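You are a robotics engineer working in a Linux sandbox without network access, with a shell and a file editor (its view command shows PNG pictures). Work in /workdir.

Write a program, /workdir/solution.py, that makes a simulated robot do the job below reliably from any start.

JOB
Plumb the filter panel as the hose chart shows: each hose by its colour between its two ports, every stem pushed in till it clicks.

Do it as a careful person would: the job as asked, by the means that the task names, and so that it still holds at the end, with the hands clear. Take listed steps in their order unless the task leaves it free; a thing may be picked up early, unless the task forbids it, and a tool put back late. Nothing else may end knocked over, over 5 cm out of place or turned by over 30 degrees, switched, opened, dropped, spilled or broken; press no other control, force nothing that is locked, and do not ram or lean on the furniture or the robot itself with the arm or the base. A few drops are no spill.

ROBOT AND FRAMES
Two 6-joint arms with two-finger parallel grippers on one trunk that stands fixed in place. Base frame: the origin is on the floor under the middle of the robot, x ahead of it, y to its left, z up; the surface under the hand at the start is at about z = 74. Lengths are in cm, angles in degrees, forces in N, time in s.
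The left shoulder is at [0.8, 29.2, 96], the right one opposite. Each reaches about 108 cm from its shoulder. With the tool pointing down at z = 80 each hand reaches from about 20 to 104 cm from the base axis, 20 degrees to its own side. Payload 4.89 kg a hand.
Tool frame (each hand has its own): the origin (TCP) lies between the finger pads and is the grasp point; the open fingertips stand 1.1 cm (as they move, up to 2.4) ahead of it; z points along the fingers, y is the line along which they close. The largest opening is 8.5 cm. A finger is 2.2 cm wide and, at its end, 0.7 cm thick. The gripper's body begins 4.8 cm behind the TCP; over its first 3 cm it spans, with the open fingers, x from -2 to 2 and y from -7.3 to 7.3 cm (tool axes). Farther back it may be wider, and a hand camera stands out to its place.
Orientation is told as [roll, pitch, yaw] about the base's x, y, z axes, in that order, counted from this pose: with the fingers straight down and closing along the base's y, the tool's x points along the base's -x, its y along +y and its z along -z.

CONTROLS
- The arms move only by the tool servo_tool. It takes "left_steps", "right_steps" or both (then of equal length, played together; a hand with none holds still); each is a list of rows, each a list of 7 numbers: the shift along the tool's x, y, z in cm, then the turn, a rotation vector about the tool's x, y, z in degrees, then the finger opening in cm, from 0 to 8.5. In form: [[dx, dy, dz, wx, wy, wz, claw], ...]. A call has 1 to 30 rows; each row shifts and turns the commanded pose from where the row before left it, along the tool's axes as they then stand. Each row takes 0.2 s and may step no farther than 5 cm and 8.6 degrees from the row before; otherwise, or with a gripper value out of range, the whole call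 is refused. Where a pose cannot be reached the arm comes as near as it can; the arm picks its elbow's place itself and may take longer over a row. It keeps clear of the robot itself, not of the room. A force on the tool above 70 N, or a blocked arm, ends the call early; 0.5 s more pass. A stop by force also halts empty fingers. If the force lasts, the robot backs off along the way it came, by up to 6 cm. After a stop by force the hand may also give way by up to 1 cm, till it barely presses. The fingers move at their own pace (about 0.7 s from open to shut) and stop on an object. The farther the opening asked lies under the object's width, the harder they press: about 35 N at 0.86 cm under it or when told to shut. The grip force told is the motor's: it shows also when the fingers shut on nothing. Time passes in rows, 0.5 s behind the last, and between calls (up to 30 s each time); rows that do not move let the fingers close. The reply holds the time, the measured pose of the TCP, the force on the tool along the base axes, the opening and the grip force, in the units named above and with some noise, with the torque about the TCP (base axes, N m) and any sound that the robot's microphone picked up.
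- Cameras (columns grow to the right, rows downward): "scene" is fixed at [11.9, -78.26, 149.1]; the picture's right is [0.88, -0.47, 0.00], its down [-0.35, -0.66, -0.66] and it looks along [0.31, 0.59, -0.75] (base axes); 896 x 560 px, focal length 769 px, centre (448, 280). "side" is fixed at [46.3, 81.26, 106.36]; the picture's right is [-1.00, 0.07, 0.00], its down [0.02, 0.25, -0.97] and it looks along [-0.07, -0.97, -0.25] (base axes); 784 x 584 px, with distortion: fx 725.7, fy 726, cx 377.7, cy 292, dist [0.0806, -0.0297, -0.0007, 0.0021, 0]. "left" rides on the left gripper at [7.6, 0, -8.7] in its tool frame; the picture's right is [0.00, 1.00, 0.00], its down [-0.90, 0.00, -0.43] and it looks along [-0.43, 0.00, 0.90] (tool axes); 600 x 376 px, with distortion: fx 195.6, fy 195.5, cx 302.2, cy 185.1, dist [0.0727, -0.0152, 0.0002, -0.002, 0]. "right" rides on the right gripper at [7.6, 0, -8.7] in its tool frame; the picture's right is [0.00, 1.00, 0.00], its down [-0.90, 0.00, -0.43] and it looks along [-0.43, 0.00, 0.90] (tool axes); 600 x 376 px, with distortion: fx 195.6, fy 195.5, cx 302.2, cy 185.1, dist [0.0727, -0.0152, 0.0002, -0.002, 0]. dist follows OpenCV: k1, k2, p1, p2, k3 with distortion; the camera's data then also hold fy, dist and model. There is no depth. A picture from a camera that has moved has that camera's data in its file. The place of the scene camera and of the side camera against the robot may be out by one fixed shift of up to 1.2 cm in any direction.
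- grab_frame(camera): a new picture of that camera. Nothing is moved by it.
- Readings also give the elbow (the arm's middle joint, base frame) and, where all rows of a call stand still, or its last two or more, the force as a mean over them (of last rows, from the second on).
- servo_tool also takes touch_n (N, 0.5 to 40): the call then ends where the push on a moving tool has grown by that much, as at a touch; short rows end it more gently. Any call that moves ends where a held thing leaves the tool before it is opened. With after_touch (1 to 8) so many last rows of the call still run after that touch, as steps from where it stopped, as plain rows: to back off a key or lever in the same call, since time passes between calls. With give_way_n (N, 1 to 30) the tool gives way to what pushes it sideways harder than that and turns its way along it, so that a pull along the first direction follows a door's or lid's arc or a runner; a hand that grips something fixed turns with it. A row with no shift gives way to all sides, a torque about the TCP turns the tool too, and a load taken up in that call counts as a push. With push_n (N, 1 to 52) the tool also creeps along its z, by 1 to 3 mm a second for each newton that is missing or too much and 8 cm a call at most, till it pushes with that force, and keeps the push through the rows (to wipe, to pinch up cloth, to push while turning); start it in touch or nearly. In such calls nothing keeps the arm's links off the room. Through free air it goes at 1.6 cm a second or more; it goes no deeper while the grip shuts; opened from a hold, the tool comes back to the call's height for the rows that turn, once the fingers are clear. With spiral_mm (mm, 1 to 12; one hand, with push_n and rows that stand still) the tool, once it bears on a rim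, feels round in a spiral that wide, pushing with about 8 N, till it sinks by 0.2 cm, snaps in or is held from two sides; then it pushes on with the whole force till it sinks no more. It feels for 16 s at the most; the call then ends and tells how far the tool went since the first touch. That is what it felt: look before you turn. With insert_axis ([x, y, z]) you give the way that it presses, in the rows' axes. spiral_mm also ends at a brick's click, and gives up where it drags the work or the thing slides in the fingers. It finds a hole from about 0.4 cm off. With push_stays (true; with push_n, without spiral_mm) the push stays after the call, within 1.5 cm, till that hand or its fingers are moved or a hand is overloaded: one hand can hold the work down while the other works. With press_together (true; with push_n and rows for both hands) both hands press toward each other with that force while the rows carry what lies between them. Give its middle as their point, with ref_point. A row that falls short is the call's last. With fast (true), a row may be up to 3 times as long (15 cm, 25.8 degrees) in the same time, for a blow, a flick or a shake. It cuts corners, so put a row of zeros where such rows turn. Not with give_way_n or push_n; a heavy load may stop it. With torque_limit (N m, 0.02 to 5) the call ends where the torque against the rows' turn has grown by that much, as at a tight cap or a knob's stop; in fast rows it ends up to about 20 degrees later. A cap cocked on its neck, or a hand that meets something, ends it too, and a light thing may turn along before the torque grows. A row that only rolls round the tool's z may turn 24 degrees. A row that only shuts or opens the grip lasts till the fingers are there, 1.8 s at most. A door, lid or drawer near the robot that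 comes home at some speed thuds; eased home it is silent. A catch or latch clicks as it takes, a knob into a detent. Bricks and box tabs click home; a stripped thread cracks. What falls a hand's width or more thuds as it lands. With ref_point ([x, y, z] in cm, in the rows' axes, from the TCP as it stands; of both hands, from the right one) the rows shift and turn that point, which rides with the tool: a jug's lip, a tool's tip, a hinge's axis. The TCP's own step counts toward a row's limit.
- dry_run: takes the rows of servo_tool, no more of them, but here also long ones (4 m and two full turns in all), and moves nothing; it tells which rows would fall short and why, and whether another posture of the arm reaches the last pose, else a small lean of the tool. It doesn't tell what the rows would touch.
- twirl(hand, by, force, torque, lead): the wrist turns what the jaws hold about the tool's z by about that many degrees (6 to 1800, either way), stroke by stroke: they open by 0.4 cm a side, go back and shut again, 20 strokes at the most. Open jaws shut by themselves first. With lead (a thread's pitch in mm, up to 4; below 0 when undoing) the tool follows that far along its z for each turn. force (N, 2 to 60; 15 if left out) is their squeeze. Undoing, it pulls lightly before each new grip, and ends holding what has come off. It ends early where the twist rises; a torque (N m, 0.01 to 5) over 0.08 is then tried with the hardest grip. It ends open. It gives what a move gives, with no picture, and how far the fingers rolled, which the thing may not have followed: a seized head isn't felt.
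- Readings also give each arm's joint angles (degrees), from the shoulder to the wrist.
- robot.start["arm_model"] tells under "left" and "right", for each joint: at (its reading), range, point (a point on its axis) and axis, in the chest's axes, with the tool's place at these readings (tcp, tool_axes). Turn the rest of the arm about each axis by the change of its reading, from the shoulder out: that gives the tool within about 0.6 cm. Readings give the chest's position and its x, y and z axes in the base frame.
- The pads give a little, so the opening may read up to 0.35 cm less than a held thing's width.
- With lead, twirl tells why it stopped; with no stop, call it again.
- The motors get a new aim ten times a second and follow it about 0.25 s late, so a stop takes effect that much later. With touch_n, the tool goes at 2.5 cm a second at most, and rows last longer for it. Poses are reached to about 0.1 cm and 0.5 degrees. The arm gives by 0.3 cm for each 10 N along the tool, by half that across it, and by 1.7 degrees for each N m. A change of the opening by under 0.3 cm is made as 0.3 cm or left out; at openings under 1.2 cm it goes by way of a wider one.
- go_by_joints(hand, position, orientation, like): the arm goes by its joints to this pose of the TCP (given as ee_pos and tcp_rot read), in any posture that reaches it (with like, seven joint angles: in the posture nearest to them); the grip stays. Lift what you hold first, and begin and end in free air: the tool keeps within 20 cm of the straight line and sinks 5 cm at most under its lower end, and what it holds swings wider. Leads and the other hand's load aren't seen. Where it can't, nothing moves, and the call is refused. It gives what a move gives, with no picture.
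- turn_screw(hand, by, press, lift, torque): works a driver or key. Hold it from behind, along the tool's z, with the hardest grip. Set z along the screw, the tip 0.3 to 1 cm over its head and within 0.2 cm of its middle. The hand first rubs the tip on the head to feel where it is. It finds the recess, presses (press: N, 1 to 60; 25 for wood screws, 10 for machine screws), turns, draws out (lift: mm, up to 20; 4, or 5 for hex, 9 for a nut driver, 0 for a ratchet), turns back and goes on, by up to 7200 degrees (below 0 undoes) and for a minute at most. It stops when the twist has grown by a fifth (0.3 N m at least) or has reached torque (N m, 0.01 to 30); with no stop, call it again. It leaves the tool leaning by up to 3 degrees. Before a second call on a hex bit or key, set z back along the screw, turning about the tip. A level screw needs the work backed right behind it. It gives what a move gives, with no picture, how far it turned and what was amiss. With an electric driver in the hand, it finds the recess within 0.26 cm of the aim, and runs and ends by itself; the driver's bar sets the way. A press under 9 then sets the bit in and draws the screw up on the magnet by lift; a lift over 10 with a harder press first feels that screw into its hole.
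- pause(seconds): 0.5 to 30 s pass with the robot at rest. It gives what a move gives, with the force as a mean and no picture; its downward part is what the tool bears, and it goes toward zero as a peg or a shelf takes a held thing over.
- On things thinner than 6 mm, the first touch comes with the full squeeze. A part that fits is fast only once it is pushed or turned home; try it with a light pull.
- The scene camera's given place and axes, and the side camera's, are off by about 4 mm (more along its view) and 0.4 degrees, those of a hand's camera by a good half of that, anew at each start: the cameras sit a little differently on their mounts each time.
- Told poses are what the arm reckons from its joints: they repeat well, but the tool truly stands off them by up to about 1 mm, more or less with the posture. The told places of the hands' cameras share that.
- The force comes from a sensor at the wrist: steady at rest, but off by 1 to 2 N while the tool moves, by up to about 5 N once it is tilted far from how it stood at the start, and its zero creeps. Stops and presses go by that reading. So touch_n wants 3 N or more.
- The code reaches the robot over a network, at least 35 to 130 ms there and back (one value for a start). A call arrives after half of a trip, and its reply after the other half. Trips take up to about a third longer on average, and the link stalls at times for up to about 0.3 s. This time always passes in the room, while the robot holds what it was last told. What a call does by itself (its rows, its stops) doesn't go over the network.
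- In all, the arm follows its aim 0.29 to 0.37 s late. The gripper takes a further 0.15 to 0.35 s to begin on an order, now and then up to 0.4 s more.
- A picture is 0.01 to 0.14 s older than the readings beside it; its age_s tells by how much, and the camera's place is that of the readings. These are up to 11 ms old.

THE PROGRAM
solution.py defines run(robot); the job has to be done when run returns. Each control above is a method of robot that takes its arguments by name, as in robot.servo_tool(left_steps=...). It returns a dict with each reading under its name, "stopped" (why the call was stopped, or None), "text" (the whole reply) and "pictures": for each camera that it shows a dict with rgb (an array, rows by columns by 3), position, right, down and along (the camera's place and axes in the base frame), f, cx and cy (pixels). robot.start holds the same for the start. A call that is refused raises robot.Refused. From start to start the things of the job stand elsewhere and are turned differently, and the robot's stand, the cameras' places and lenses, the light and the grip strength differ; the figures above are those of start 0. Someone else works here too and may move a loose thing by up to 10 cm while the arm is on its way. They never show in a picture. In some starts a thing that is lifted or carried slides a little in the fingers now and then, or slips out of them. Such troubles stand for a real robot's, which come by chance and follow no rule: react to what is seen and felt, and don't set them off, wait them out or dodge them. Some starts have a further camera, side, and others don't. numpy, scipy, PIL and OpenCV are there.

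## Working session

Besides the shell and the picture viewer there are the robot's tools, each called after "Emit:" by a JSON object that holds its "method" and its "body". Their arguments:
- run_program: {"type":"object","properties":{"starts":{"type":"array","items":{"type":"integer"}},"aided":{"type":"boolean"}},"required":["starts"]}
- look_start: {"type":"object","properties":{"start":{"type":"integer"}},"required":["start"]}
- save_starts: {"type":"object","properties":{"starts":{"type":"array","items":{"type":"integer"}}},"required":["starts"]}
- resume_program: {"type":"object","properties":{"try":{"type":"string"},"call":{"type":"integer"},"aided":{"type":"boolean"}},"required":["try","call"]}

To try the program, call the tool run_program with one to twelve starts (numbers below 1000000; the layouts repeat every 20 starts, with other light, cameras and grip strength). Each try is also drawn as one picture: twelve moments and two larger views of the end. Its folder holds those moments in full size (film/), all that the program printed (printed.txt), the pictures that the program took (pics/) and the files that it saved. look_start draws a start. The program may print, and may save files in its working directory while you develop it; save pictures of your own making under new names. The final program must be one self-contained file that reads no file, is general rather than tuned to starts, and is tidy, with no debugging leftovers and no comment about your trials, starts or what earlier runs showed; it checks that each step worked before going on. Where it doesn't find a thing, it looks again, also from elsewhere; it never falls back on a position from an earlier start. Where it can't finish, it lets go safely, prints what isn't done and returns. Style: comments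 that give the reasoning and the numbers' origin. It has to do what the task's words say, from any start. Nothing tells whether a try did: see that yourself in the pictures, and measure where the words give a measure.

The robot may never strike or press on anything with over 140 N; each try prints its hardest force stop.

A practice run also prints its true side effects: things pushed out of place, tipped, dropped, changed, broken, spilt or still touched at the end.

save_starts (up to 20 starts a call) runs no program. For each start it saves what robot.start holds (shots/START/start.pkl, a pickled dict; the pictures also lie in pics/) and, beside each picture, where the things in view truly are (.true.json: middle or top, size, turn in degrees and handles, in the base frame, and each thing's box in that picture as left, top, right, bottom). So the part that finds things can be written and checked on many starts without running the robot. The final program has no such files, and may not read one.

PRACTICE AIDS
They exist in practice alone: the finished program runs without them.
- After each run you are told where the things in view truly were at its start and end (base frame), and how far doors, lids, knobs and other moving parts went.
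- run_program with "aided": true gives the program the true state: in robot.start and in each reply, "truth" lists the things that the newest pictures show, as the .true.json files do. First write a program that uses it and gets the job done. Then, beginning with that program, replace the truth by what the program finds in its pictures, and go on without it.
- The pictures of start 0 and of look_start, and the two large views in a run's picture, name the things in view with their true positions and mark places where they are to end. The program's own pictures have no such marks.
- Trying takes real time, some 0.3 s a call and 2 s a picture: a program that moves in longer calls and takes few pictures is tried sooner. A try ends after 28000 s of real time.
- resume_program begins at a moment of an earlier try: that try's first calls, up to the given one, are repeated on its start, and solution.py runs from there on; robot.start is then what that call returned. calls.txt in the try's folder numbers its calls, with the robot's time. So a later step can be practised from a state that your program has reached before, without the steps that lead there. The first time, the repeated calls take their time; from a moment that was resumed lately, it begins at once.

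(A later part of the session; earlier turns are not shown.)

```bash
cd /workdir; ls; ls src dev runs | head -150; wc -l src/*; cat build.sh
```

```text
__pycache__
build.sh
dev
pics
runs
shots
solution.py
src
start0
v
dev:
base0.py
cal0.npy
collect.py
collect2.py
data.py
dbg.py
e1.py
e2.py
e3.py
e4.py
e5.py
e6.py
e7.py
ed.py
lib.py
logs.py
main_norun.py
mont.py
pan0.py
res.py
seats.py
t1.py
t10.py
t11.py
t12.py
t13.py
t14.py
t15.py
t16.py
t17.py
t18.py
t19.py
t2.py
t20.py
t21.py
t22.py
t23.py
t24.py
t3.py
t4.py
t5.py
t6.py
t7.py
t8.py
t9.py
vis0.py
x1.py

runs:
002_start0
003_start0
004_start0
005_start0
006_start0
007_start0
008_start0
009_start0
010_start1
010_start4
010_start7
011_start0
011_start1
011_start2
011_start3
011_start4
011_start5
011_start6
011_start7
011_start8
011_start9
012_start10
012_start11
012_start12
012_start13
012_start14
012_start15
012_start16
012_start17
012_start18
012_start19
013_start0
013_start1
013_start10
013_start13
013_start16
013_start2
013_start4
013_start7
014_start0
014_start13
014_start2
015_start0
015_start13
015_start2
016_start0
016_start13
017_start0
017_start13
018_start13
019_start13
020_start0
021_start0
022_start0
022_start13
023_start0
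023_start13
024_start13
025_start13
026_start0
026_start13
026_start2
026_start6
027_start2
028_start0
029_start0
029_start13
029_start2
029_start6
029_start8
029_start9
030_start0
030_start13
030_start2
030_start6
030_start9

src:
a_head.py
b_view.py
c_arm.py
d_panel.py
e_chart.py
f_room.py
g_plugs.py
h_hoses.py
i_plans.py
z_main.py
  116 src/a_head.py
   78 src/b_view.py
  130 src/c_arm.py
   93 src/d_panel.py
   64 src/e_chart.py
  141 src/f_room.py
  112 src/g_plugs.py
   99 src/h_hoses.py
  131 src/i_plans.py
  287 src/z_main.py
 1251 total
#!/bin/bash
# build.sh [extra files]: library (+ main unless extra files are given) -> solution.py
cd /workdir
cat src/[a-y]_*.py > dev/lib.py
if [ $# -gt 0 ]; then cat dev/lib.py "$@" > solution.py; else cat dev/lib.py src/z_*.py > solution.py; fi
python3 -m py_compile solution.py && wc -l solution.py
```

```bash
cd /workdir; cat src/a_head.py src/b_view.py src/c_arm.py
```

```text
"""Plumb the filter panel as its hose chart shows.

Each hose is a springy U with a plug at both ends. One plug is taken off the table and clicked into its port. The
other one then hangs beside it; it is found by the hand camera, taken, and clicked into the second port.
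Lengths are in cm, angles in degrees, forces in N, all in the robot's base frame unless a comment says otherwise.
"""
from copy import copy
from itertools import combinations

import cv2
import numpy as np
from scipy.optimize import least_squares
from scipy.sparse.csgraph import dijkstra
from scipy.spatial import cKDTree
from scipy.spatial.transform import Rotation

# ---------------------------------------------------------------------------------------------------- the equipment
# Panel frame: origin between the pump's ports at the height of the port tops, x toward the chart, y to the left.
# The sizes of the panel and the hoses are measured in calibrated hand-camera pictures.
PORTS = {'FEED': (-5.6, 18), 'SEDIMENT IN': (5.6, 12), 'SEDIMENT OUT': (-5.6, 12), 'CARBON IN': (5.6, 6),
         'CARBON OUT': (-5.6, 6), 'PUMP IN': (5.6, 0), 'PUMP OUT': (-5.6, 0), 'MEMBRANE IN': (5.6, -6),
         'PURE': (0, -6), 'WASTE': (-5.6, -6), 'METER IN': (5.6, -12), 'METER OUT': (-5.6, -12),
         'TANK': (5.6, -18), 'DRAIN': (-5.6, -18)}
PORT_GRID = np.array([(x, y, 0) for x, y in PORTS.values()], float)
PORT_HEIGHT = 7.2                       # port tops above the table
POST_RADIUS = 1.15                      # of the post round each port
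CARTRIDGES = [(12, -3.9, 2.1), (6, -3.9, 2.1), (0, -3.9, 2.3), (-6, -3.9, 2.1), (-12, -4.6, 1.4)]       # y, z, radius
PLATE = (10.5, 21.6, 1.0)               # half depth, half width and thickness of the base plate
NOMINAL_TABLE = 74.0                    # from the robot's description; the panel's measured height replaces it

BODY_RADIUS, BODY_LENGTH = 0.7, 2.6     # a plug's coloured body
STEM_RADIUS, STEM_LENGTH = 0.32, 1.6    # its white stem, which goes into the port up to the body
PLUG_LENGTH = BODY_LENGTH + STEM_LENGTH
TUBE_RADIUS, TUBE_LENGTH = 0.3, 28.8
COLOURS = ('red', 'yellow', 'blue', 'black')

UP = np.array([0., 0., 1.])


class Trouble(Exception):
    """A step did not work out; the text says how."""


# ---------------------------------------------------------------------------------------------------------- geometry
FINGERS_DOWN = np.diag([-1., 1., -1.])


def unit(v):
    v = np.asarray(v, float)
    return v / np.maximum(np.linalg.norm(v, axis=-1, keepdims=True), 1e-12)


def heading(degrees):
    """The level unit vector (or vectors) with this azimuth."""
    a = np.radians(degrees)
    return np.stack([np.cos(a), np.sin(a), np.zeros_like(a)], -1)


def azimuth(v):
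    v = np.asarray(v)
    return np.degrees(np.arctan2(v[..., 1], v[..., 0]))


def wrapped(degrees):
    return (np.asarray(degrees) + 180) % 360 - 180


def angle_between(a, b):
    return np.degrees(np.arccos(np.clip(np.sum(unit(a) * unit(b), -1), -1, 1)))


def about_z(degrees):
    return Rotation.from_euler('z', degrees, degrees=True).as_matrix()


def tool_axes(angles):
    """Roll, pitch and yaw as the robot tells them -> matrix whose columns are the tool's axes."""
    return Rotation.from_euler('xyz', angles, degrees=True).as_matrix() @ FINGERS_DOWN


def tool_angles(axes):
    return Rotation.from_matrix(axes @ FINGERS_DOWN).as_euler('xyz', degrees=True)


def pose_with(point, at, angles):
    """The pose (x, y, z, roll, pitch, yaw) in which this point of the tool frame lies at the given place."""
    return np.r_[at - tool_axes(angles) @ point, angles]


def point_of(pose, point):
    return pose[:3] + np.asarray(point) @ tool_axes(pose[3:]).T


def shifted(pose, by):
    return pose + np.r_[by, 0, 0, 0]


def segment_distance(points, a, b):
    along = np.clip((points - a) @ (b - a) / np.sum((b - a) ** 2), 0, 1)
    return np.linalg.norm(points - a - along[..., None] * (b - a), axis=-1)


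def box_distance(points, low, high):
    gap = np.maximum(np.asarray(low) - points, points - np.asarray(high))
    return np.linalg.norm(np.maximum(gap, 0), axis=-1) + np.minimum(gap.max(-1), 0)


def climb(score, spreads, rounds):
    """The offsets that maximise score(offsets, round), by cross-entropy search from zero with the given spreads."""
    random = np.random.default_rng(0)
    mean, spread = np.zeros(len(spreads)), np.diag(np.square(spreads))
    for number in range(rounds):
        guesses = random.multivariate_normal(mean, spread, 220)
        best = guesses[np.argsort(score(guesses, number))[-30:]]
        mean, spread = best.mean(0), 0.25 * spread + np.cov(best.T)
    return mean

# ----------------------------------------------------------------------------------------------------------- cameras
CAMERA = np.array([7.6, 0., -8.7])      # the hand camera's place in the tool frame
FINGER_ROW = 210                        # the fingers never reach above this row of its picture
PALM_ROW = 335                          # between them it sees down to this one


class View:
    """One picture with its camera. mount corrects the told place: a shift and a turn in the camera's own axes."""

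    def __init__(self, picture, mount, last_row=FINGER_ROW):
        self.picture, self.rgb, self.last_row = picture, picture['rgb'], last_row
        u, _, vt = np.linalg.svd(np.array([picture['right'], picture['down'], picture['along']], float))
        self.centre = np.array(picture['position'], float) + mount[:3] @ u @ vt
        self.axes = Rotation.from_rotvec(mount[3:]).as_matrix() @ u @ vt
        self.focal = np.array([picture['f'], picture.get('fy', picture['f'])], float)
        self.middle = np.array([picture['cx'], picture['cy']], float)
        self.distortion = np.array(picture.get('dist', np.zeros(5)), float)
        self.maps = {}

    def tint(self, colour):
        """How strongly each pixel shows the colour, scaled so that a hose or stem stands about 1 above the table.

        The hues are differences of channels over the brightest one, which neither shade nor exposure changes much."""
        if colour not in self.maps:
            r, g, b = self.rgb.astype(np.float32).transpose(2, 0, 1)
            top = np.maximum(np.maximum(r, g), b) + 25
            self.maps[colour] = {
                'red': lambda: np.clip((r - g - np.abs(g - b)) / top / 0.5, 0, 1.2),
                'yellow': lambda: np.clip((np.minimum(r, g) - b - np.abs(r - g) / 2) / top / 0.35, 0.1, 1.3),
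                'blue': lambda: np.clip((b - r) / top / 0.6, -0.25, 1.2),
                'black': lambda: -np.log(top) / 0.75,
                'white': lambda: np.log(np.minimum(np.minimum(r, g), b) + 25) / 0.7}[colour]()
        return self.maps[colour]

    def streaks(self, colour):
        """The tint above that of the surroundings, for things up to about 3 cm wide."""
        if ('streaks', colour) not in self.maps:
            tint = cv2.GaussianBlur(self.tint(colour), (0, 0), 0.7)
            self.maps['streaks', colour] = cv2.morphologyEx(tint, cv2.MORPH_TOPHAT, np.ones((19, 19)))
        return self.maps['streaks', colour]

    def shows(self, points):
        """Whether the points lie in the picture, above the fingers."""
        column, row = np.moveaxis(self.pixel(points), -1, 0)
        return (column > 5) & (column < self.rgb.shape[1] - 6) & (row > 5) & (row < self.last_row)

    def pixel(self, points):
        """Column and row of each point. What lies far outside the view is held at the picture's outskirts."""
        q = (np.asarray(points, float) - self.centre) @ self.axes.T
        depth = np.maximum(q[..., 2], 1e-3)
        x, y = np.clip(q[..., 0] / depth, -1.8, 1.8), np.clip(q[..., 1] / depth, -1.2, 1.2)
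        k1, k2, p1, p2, k3 = self.distortion
        r2 = x * x + y * y
        gain = 1 + r2 * (k1 + r2 * (k2 + r2 * k3))
        return np.stack([x * gain + 2 * p1 * x * y + p2 * (r2 + 2 * x * x),
                         y * gain + 2 * p2 * x * y + p1 * (r2 + 2 * y * y)], -1) * self.focal + self.middle

    def sample(self, image, points):
        """The image's values where the points appear."""
        pixels = self.pixel(points).astype(np.float32)
        flat = np.pad(pixels.reshape(-1, 2), ((0, -pixels[..., 0].size % 1024), (0, 0))).reshape(-1, 1024, 2)
        values = cv2.remap(image, flat, None, cv2.INTER_LINEAR, borderMode=cv2.BORDER_REPLICATE)
        return values.reshape(-1, *image.shape[2:])[:pixels[..., 0].size].reshape(pixels.shape[:-1] + image.shape[2:])


def level_grid(middle, half, step):
    """Points on the level plane through middle; the first index runs along x, the second along y."""
    x, y = (np.arange(-round(h / step), round(h / step) + 1) * step for h in half)
    return np.stack(np.broadcast_arrays(x[:, None], y[None, :], 0.), -1) + middle


def camera_pose(target, distance, pitch, yaw):
    """The hand pose that shows the target from this distance, 18 degrees above the picture's middle.

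    That is the middle of the part of the picture that the fingers leave free."""
    return pose_with(CAMERA + distance * np.array([-0.13, 0., 0.99]), target, [0., pitch, yaw])



# -------------------------------------------------------------------------------------------------------------- arms
GIVE = np.array([0.015, 0.015, 0.03])   # cm per N along the tool's axes, from the robot's description


class Arm:
    """One arm with its gripper and camera. A pose is x, y, z, roll, pitch, yaw of the tool."""

    def __init__(self, robot, name):
        self.robot, self.name = robot, name
        self.side = 1 if name == 'left' else -1
        self.rest = np.array([42, 58 * self.side, 112, 0, 0, 0.])   # out of the other arm's way and out of its pictures
        self.mount = np.zeros(6)
        self.reading = robot.start
        self.opening = min(8.5, float(self.read('grip_width')))
        self.sounds = ''
        model, chest = robot.start['arm_model'][name], np.array(robot.start['chest axes'], float)
        used = [i for i, axis in enumerate(model['axis']) if np.any(axis)]
        self.joint_axes = unit(np.array(model['axis'])[used] @ chest)
        self.joint_points = np.array(model['point'])[used] @ chest + robot.start['chest position']
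        self.model_joints = np.array(model['at'])[used]
        self.model_pose = self.pose
        # The joints stop about 5 degrees inside their ranges. The hand would meet the shoulder if the upper arm leant
        # back further, and the arm keeps its posture only if elbow and wrist stay clear of their straight positions.
        self.limits = np.array(model['range'], float)[used] + [7, -7]
        self.limits[1:3, 0], self.limits[4] = (-40, 20), (16, 164)
        tcp, _, points, _ = self.forward(self.inverse(self.rest)[0])
        base, shoulder, elbow, wrist = points[0, :4]
        self.resting_links = [(shoulder, elbow + shoulder - base), (elbow, wrist), (wrist, tcp[0])]

    def read(self, what):
        return np.array(self.reading[f'{self.name}_{what}'], float)

    @property
    def pose(self):
        return np.r_[self.read('ee_pos'), self.read('tcp_rot')]

    # ---- kinematics
    def forward(self, joints):
        """For each row of joint angles: TCP, tool axes, and a point on each joint's axis with that axis."""
        turn, shift = np.tile(np.eye(3), (len(joints), 1, 1)), np.zeros((len(joints), 3))
        points, axes = [], []
        for point, axis, angle in zip(self.joint_points, self.joint_axes, np.radians(joints - self.model_joints).T):
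            points.append(turn @ point + shift)
            axes.append(turn @ axis)
            step = Rotation.from_rotvec(axes[-1] * angle[:, None]).as_matrix()
            turn, shift = step @ turn, np.einsum('nij,nj->ni', step, shift - points[-1]) + points[-1]
        return (turn @ self.model_pose[:3] + shift, turn @ tool_axes(self.model_pose[3:]),
                np.stack(points, 1), np.stack(axes, 1))

    def inverse(self, poses):
        """Joint angles for each pose in the arm's usual posture, and whether they were found (damped Newton)."""
        poses = np.atleast_2d(poses)
        goal_axes = tool_axes(poses[:, 3:])
        joints = np.tile(self.model_joints, (len(poses), 1))
        base = self.joint_points[0]
        swing = wrapped(azimuth(poses[:, :3] - 24 * goal_axes[:, :, 2] - base) - azimuth(self.model_pose[:3] - base))
        joints[:, 0] -= self.side * swing
        joints[:, 5] += self.side * (poses[:, 5] - self.model_pose[5] - swing)
        for _ in range(14):
            tcp, axes, points, lines = self.forward(joints)
            error = np.c_[poses[:, :3] - tcp, 30 * Rotation.from_matrix(goal_axes @ axes.transpose(0, 2, 1)).as_rotvec()]
            if np.abs(error).max() < 0.02:
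                break
            jacobian = np.concatenate([np.cross(lines, tcp[:, None] - points), 30 * lines], 2)
            step = np.linalg.solve(jacobian @ jacobian.transpose(0, 2, 1) + np.eye(6), jacobian @ error[..., None])
            joints += np.degrees(step[..., 0] / np.maximum(1, np.abs(step).max(1) / 0.4))
        joints[:, 5] = wrapped(joints[:, 5])
        return joints, np.abs(error).max(1) < 0.1

    # ---- motion
    def servo(self, rows, **options):
        self.reading = self.robot.servo_tool(**self.steps(rows), **options)
        self.sounds += f" {self.reading.get('heard') or ''}"
        return self.reading['stopped']

    def steps(self, rows):
        return {f'{self.name}_steps': [[float(value) for value in row] + [float(self.opening)] for row in rows]}

    def rows(self, path):
        """The rows that lead from the present pose through a path of poses."""
        poses = np.vstack([self.pose, path])
        axes = tool_axes(poses[:, 3:])
        shifts = np.einsum('nji,nj->ni', axes[:-1], np.diff(poses[:, :3], axis=0))
        return np.c_[shifts, Rotation.from_matrix(axes[:-1].transpose(0, 2, 1) @ axes[1:]).as_rotvec(degrees=True)]

    def gets_through(self, path):
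        """Whether the robot's own check, which knows its body, passes a path."""
        rows = self.rows(path[np.unique(np.linspace(0, len(path) - 1, 30).round().astype(int))])
        try:
            return 'fall short' not in self.robot.dry_run(**self.steps(rows))['text']
        except self.robot.Refused:
            return False

    def follow(self, path, **options):
        """Play a path of poses, one for each row. Returns why the robot stopped early, or None."""
        for first in range(0, len(path), 30):
            rows = self.rows(path[first:first + 30])
            rows[:, :3] /= np.maximum(1, np.linalg.norm(rows[:, :3], axis=1, keepdims=True) / 4.95)     # the limits of a row
            rows[:, 3:] /= np.maximum(1, np.linalg.norm(rows[:, 3:], axis=1, keepdims=True) / 8.55)
            if stopped := self.servo(rows, **options):
                return stopped
        return None

    def move(self, *poses, pivot=np.zeros(3), step=2., **options):
        """Go through the poses, with the pivot (a point of the tool frame) on straight lines."""
        path = []
        for a, b in zip([self.pose, *poses], poses):
            turn = wrapped(b[3:] - a[3:])
            swept = np.linalg.norm(turn) + 0.5 * abs(turn[0])
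            start, end = point_of(a, pivot), point_of(b, pivot)
            length = np.linalg.norm(end - start) + np.radians(swept) * np.linalg.norm(pivot)
            count = int(np.ceil(max(length / step, swept / 7.5, 1)))
            angles = np.linspace(a[3:], a[3:] + turn, count + 1)[1:]
            path.append(np.c_[np.linspace(start, end, count + 1)[1:] - tool_axes(angles) @ pivot, angles])
        return self.follow(np.vstack(path), **options)

    def lean(self, force):
        """Shift the aim by as much as the arm gives under this force (base axes) on the tool."""
        self.servo([np.r_[-GIVE * (force @ tool_axes(self.pose[3:])), 0, 0, 0]])

    def grip(self, opening):
        """Set the fingers and return the width that they come to."""
        self.opening = opening
        self.servo([np.zeros(6)])
        return float(self.read('grip_width'))

    def look(self, last_row=FINGER_ROW):
        return View(self.robot.grab_frame(camera=self.name)['pictures'][self.name], self.mount, last_row)
```

```bash
cd /workdir; cat src/z_main.py
```

```text
# ------------------------------------------------------------------------------------------------------------ the job
class Plumber:
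    def __init__(self, robot):
        self.arms = [Arm(robot, 'left'), Arm(robot, 'right')]
        self.room = Room(self.arms)
        self.working = None
        self.way_back = None
        self.links = []

    @property
    def panel(self):
        return self.room.panel

    # ---- getting about
    def go(self, arm, pose, load=NO_LOAD):
        """Move through free air to the pose; False if there is no way there."""
        path = self.room.route(arm, pose, load)
        if path is None or not arm.gets_through(path):
            return False
        self.arrive(arm, pose, arm.follow(path))
        return True

    def move(self, arm, *poses, **options):
        self.arrive(arm, poses[-1], arm.move(*poses, **options))

    def arrive(self, arm, pose, stopped):
        if not stopped and np.linalg.norm(arm.pose[:3] - pose[:3]) > 0.3:
            stopped = arm.move(pose)
        if stopped or np.linalg.norm(arm.pose[:3] - pose[:3]) > 1:
            raise Trouble(f'the {arm.name} arm did not get through: {stopped or "it fell short"}')

    def park(self, arm):
        if np.linalg.norm(arm.pose - arm.rest) > 3 and not self.go(arm, arm.rest):
            raise Trouble(f'the {arm.name} arm has no way back')

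    def use(self, arm):
        """Only one arm works at a time."""
        if arm is not self.working:
            self.park(self.arms[arm is self.arms[0]])
            self.working = arm

    def look_round(self, arm, choices):
        """One view for each list of poses, from the first of them that the arm can get to."""
        self.use(arm)
        return [arm.look() for poses in choices
                if any(self.go(arm, pose) for pose, room in zip(poses, self.room.clearance(arm, poses)) if room > 1.2)]

    # ---- panel and chart
    def find_panel(self, arm):
        for x, y, distance in ((54, 0, 33), (66, 0, 36), (48, 12, 36), (48, -12, 36), (72, 12, 36), (72, -12, 36)):
            for view in self.look_round(arm, [[camera_pose(np.array([x, y, 81.]), distance, pitch, 0) for pitch in (8, -5)]]):
                panel, score = search_panel(view, NOMINAL_TABLE + PORT_HEIGHT)
                if score > 0.12:
                    self.room.panel = panel
                    return
        raise Trouble('the panel was not found')

    def calibrate(self, arm):
        """See the ports from three sides, which tells the panel's place from the error in the camera's mount."""
        pictures = []
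        for distance in (24, 30):
            choices = [[camera_pose(self.panel.to_base([0, y * arm.side + yaw / 25, 0]), distance, pitch, self.panel.yaw + yaw)
                        for y in (0, 5, 10, 15) for pitch in ((25, 5, -15) if yaw else (5, -15))] for yaw in (-90, 0, 90)[::arm.side]]
            pictures += [view.picture for view in self.look_round(arm, choices)]
            panel, mount, sightings, error = fit_panel(pictures, self.panel, np.zeros(6), True)
            if sightings >= 18 and error < 0.6:
                self.room.panel, arm.mount = panel, mount
                return
        raise Trouble(f'the {arm.name} camera does not see the ports clearly')

    def study_chart(self, arm):
        views = []
        for y, distances in ((3, (40, 46, 52, 58)), (14, (40, 46, 52)), (-8, (40, 46, 52)), (3, (50, 56))):
            views += self.look_round(arm, [[camera_pose(self.panel.to_base([31, y, 7]), distance, pitch, self.panel.yaw)
                                            for distance in distances for pitch in (-52, -45)]])
            place, score = search_chart(views[-1:], self.panel) if views else (None, 0)
            if score > 0.5:
                self.room.chart = place
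                lines = read_chart(views, place)
                if 2 * len(lines) == len(PORTS):
                    # From left to right, so that the hand always has the still empty part of the panel to lean over.
                    # A hose that spans another one's port comes after it.
                    lines.sort(key=lambda line: [-min(PORTS[port][1] for port in line[1:]), max(PORTS[port][1] for port in line[1:])])
                    self.links = [Link(*line) for line in lines]
                    return
        raise Trouble('the chart could not be read')

    # ---- loose hoses
    def survey(self, side):
        """The views of one side of the table, and the hoses that lie there."""
        arm = self.arms[side < 0]
        views = self.look_round(arm, [[camera_pose(self.panel.to_base([x - back, side * y, -PORT_HEIGHT]), distance, pitch, self.panel.yaw + 90 * side)
                                       for back in (0, 5, 10, 15) for distance in (26, 31, 37) for pitch in (8, 23, -7)]
                                      for x, y in ((-14, 20), (-14, 30), (-14, 40), (12, 40), (12, 30), (12, 20))])
        places = np.vstack([level_grid([0, 30 * side, z - PORT_HEIGHT], (36, 24), 0.3).reshape(-1, 3) for z in (0.7, 1.5)])
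        return views, [hose for colour in COLOURS for hose in search_hoses(views, colour, self.panel.to_base(places), self.panel.table)]

    def plan_pick(self, arm, hoses, hose, plug, hold):
        """Cost and opening for taking a plug off the table; the cost is infinite if something is in the way."""
        pose = hold.pose(plug.tip, plug.axis, UP)
        points, radii = np.vstack([other.line for other in hoses]), np.concatenate([other.radii for other in hoses])
        own = np.concatenate([(other is hose) & (segment_distance(other.line, plug.tip, plug.root - 3 * plug.axis) < 0.8) for other in hoses])
        for opening in (OPEN, 2.2):
            spheres = np.vstack([gripper_spheres(width) for width in np.linspace(2 * BODY_RADIUS, opening, 3)])
            gap = np.min(np.linalg.norm(point_of(pose, spheres[:, :3])[:, None] - points[~own], axis=-1) - spheres[:, 3:] - radii[~own])
            if gap > 0.15:
                cost = self.room.crowding(arm, [shifted(pose, rise * UP) for rise in (0, 5, 9)], opening=opening).sum()
                return cost + 10 * (OPEN - opening) + 10 * max(1 - gap, 0) + 5 * (arm.side * self.panel.to_panel(plug.middle)[1] < 0), opening
        return np.inf, OPEN

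    def pick(self, arm, plug, hold, opening, views):
        """Take a lying plug, after a last look from just above it."""
        self.use(arm)
        arm.grip(opening)
        if not self.go(arm, shifted(hold.pose(plug.tip, plug.axis, UP), 5 * UP)):
            raise Trouble('there is no way to the hose')
        view = arm.look(PALM_ROW)
        views = [view] + [other for other in views if other.shows(plug.middle)]
        plug = fit_plug(views, plug, 0.15, 4)
        if fit_plug([view], plug, 0.03, 1).score < 0.4:
            raise Trouble('the hose is no longer where it was')
        flat = Plug(plug.colour, [*plug.middle[:2], self.panel.table + BODY_RADIUS], plug.axis * [1, 1, 0])
        flat = fit_plug(views, flat, np.array([0.1, 0.1, 0]), np.array([0, 0, 2]))
        if flat.score > plug.score - 0.05 or max(plug.tip[2], plug.root[2]) < flat.middle[2] + 0.4:
            plug = flat                 # it lies on the table, within what pictures can tell
        pose = hold.pose(plug.tip, plug.axis, UP)
        print('   pick', plug.middle.round(2), plug.axis.round(2))
        self.move(arm, shifted(pose, 2 * UP), pose, step=1.2)
        self.close_on_plug(arm)
        self.way_back = [shifted(pose, 9 * UP), shifted(pose, 0.2 * UP)]

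    def close_on_plug(self, arm):
        arm.grip(0.)
        arm.look()
        self.check_hold(arm)

    def check_hold(self, arm):
        width = float(arm.read('grip_width'))
        if not 1.1 < width < 1.65:
            raise Trouble(f'the fingers are {width:.1f} cm apart, so they hold no plug')

    # ---- plugs into ports
    def press(self, arm, hold, target, idle):
        """Push the plug home; True if it clicked, which it does at about 20 N.

        Each step aims at a force straight down, because the arm gives sideways under load and that would jam the stem.
        idle is the force that the sensor told before the plug touched."""
        for push in (15, 23, 29, 33, 36, 36, 36):
            arm.lean(push * UP - (arm.read('ft_force') - idle))
            print('    lean', (point_of(arm.pose, hold.tip) - target).round(2), (arm.read('ft_force') - idle).round(), arm.read('grip_width'))
            if 'snap' in arm.sounds or point_of(arm.pose, hold.tip)[2] < target[2] - STEM_LENGTH - 0.8:
                break
        arm.lean(idle - arm.read('ft_force'))
        return 'snap' in arm.sounds

    def seat(self, arm, hold, link, port, yaw):
        """Push the held plug into the port below it until it clicks, and let go."""
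        arm.look()
        self.check_hold(arm)
        target = self.panel.port(port)
        for attempt in range(3):
            self.move(arm, hold.upright(target + 0.5 * UP, yaw), step=1.5)
            idle, arm.sounds = arm.read('ft_force'), ''
            arm.servo(np.zeros((3, 6)), push_n=12, spiral_mm=5, insert_axis=hold.axis.tolist(), ref_point=hold.tip.tolist())
            offset = point_of(arm.pose, hold.tip) - target
            print('   feel', offset.round(2), arm.sounds, (arm.reading['stopped'] or '')[28:60], arm.reading['t'])
            if offset[2] < -0.5 and np.linalg.norm(offset[:2]) < 0.8:
                break
            self.move(arm, shifted(arm.pose, UP * (0.5 - offset[2])), step=0.8)
        else:
            raise Trouble(f'the plug does not go into {port}')
        clicked = self.press(arm, hold, target, idle)
        print('   push', (point_of(arm.pose, hold.tip) - target).round(2), arm.sounds)
        arm.look()
        if not clicked:
            # The plug slid in the fingers or is held askew. The port holds it by now, so take the tube just above it.
            arm.grip(OPEN)
            hold = Hold(hold.slant, 0.35, PLUG_LENGTH)
            self.move(arm, hold.upright(target - 0.6 * UP, yaw), step=1)
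            arm.grip(0.)
            clicked = self.press(arm, hold, target, idle)
            print('   shoulder', (point_of(arm.pose, hold.tip) - target).round(2), arm.sounds)
            arm.look()
            if not clicked:
                raise Trouble(f'the plug does not click in {port}')
        link.seated.append(port)
        self.let_go(arm, hold)

    def let_go(self, arm, hold):
        arm.grip(OPEN)
        pose = arm.pose
        side = tool_axes(pose[3:]) @ hold.side
        self.move(arm, shifted(pose, 2 * UP + 0.5 * side), shifted(pose, 4 * UP + 4.5 * side), step=2)

    def first_end(self, link):
        side = 1 if max(PORTS[port][1] for port in link.ports) >= 0 else -1
        views, hoses = self.survey(side)
        options = []
        for hold in (Hold(), Hold(45), Hold(57)):
            ways = plan_first_end(self.room, self.arms, link, hold)
            for hose in [hose for hose in hoses if hose.colour == link.colour]:
                for plug, hang in zip(hose.plugs, np.sign(hose.turning) * np.array([1, -1])):
                    for arm in self.arms:
                        for cost, _, port, yaw, _ in [way for way in ways if way[1] is arm and way[4] == hang][:1]:
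                            extra, opening = self.plan_pick(arm, hoses, hose, plug, hold)
                            if extra < np.inf:
                                options.append((cost + extra, arm, plug, opening, port, yaw, hang))
            if options:
                break
        else:
            raise Trouble('no hose to take')
        cost, arm, plug, opening, port, yaw, hang = min(options, key=lambda option: option[0])
        print(' first', len(hoses), round(cost), arm.name, plug.middle.round(1), opening, port, round(yaw), hang, hold.slant)
        self.pick(arm, plug, hold, opening, views)
        self.move(arm, shifted(arm.pose, 9 * UP), step=2.5)
        arm.look()
        self.check_hold(arm)
        if not self.go(arm, hold.upright(self.panel.port(port) + 6 * UP, yaw), hold.load(hang)):
            raise Trouble(f'there is no way to {port}')
        self.seat(arm, hold, link, port, yaw)
        link.out = heading(yaw + 90 * hang)

    def second_end(self, link):
        port = link.other(link.seated[0])
        anchor, hold = self.panel.port(link.seated[0]), DEEP_HOLD
        self.room = self.room.including(link, hanging_line(anchor, link.out))
        guess = hanging_plug(link.colour, anchor, link.out)
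        arm = min(self.arms, key=lambda arm: plan_second_end(self.room, arm, link, guess, link.seated[0])[0] + 4 * (arm is not self.working))
        self.use(arm)
        views = []
        for pose in plan_views(self.room, arm, link, guess.root, 5):
            views += self.look_round(arm, [[pose]])
            if len(views) >= 2:
                plug, rating = search_hanging(views, guess, anchor, self.panel.table)
                print(' hanging', arm.name, len(views), round(rating, 2), plug.middle.round(2))
                if rating > 0.5:
                    break
        cost, grasp, carry = plan_second_end(self.room, arm, link, plug, link.seated[0])
        if cost == np.inf:
            raise Trouble('the hanging plug cannot be reached')
        print(' second', round(cost), grasp[3:].round(), carry[-1][5])
        if not self.go(arm, before_grasp(grasp, 6)):
            raise Trouble('there is no way to the hanging plug')
        plug = search_hanging(views + [arm.look(PALM_ROW)], guess, anchor, self.panel.table)[0]
        print(' final', plug.middle.round(2), plug.axis.round(2))
        grasp = hold.pose(plug.tip, plug.axis, tool_axes(grasp[3:]) @ hold.side)
        self.move(arm, before_grasp(grasp, 4), grasp, step=1.5)
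        self.close_on_plug(arm)
        self.way_back = [*carry[::-1], grasp]
        self.move(arm, shifted(grasp, 1.5 * UP + 0.5 * link.out), *carry, pivot=hold.tip, step=2.5)
        self.seat(arm, hold, link, port, carry[-1][5])
        self.room.standing[link] = arch(*(self.panel.to_panel(self.panel.port(name)) for name in link.ports))

    def recover(self):
        """Put back what the hand holds, and get the hand into free air."""
        arm = self.working
        if self.way_back and arm.opening == 0 and arm.grip(0.) > 1.1:
            arm.move(shifted(arm.pose, 3 * UP), step=1.5)
            if self.go(arm, self.way_back[0]):
                arm.move(*self.way_back, step=2, touch_n=10)
        self.way_back = None
        arm.grip(OPEN)
        pose = arm.pose
        arm.move(shifted(pose, 3 * UP - 3 * tool_axes(pose[3:])[:, 2]), step=2)

    def work(self):
        left, right = self.arms
        self.find_panel(right)
        self.calibrate(right)
        self.study_chart(right)
        self.calibrate(left)
        for link in self.links:
            while len(link.seated) < 2 and link.failures < 2:
                print(' ##', link, round(self.working.reading['t']))
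                try:
                    self.second_end(link) if link.seated else self.first_end(link)
                except Trouble as trouble:
                    print(f'{link}: {trouble}')
                    link.failures += 1
                    self.recover()
        self.park(self.working)


def run(robot):
    Plumber(robot).work()
```

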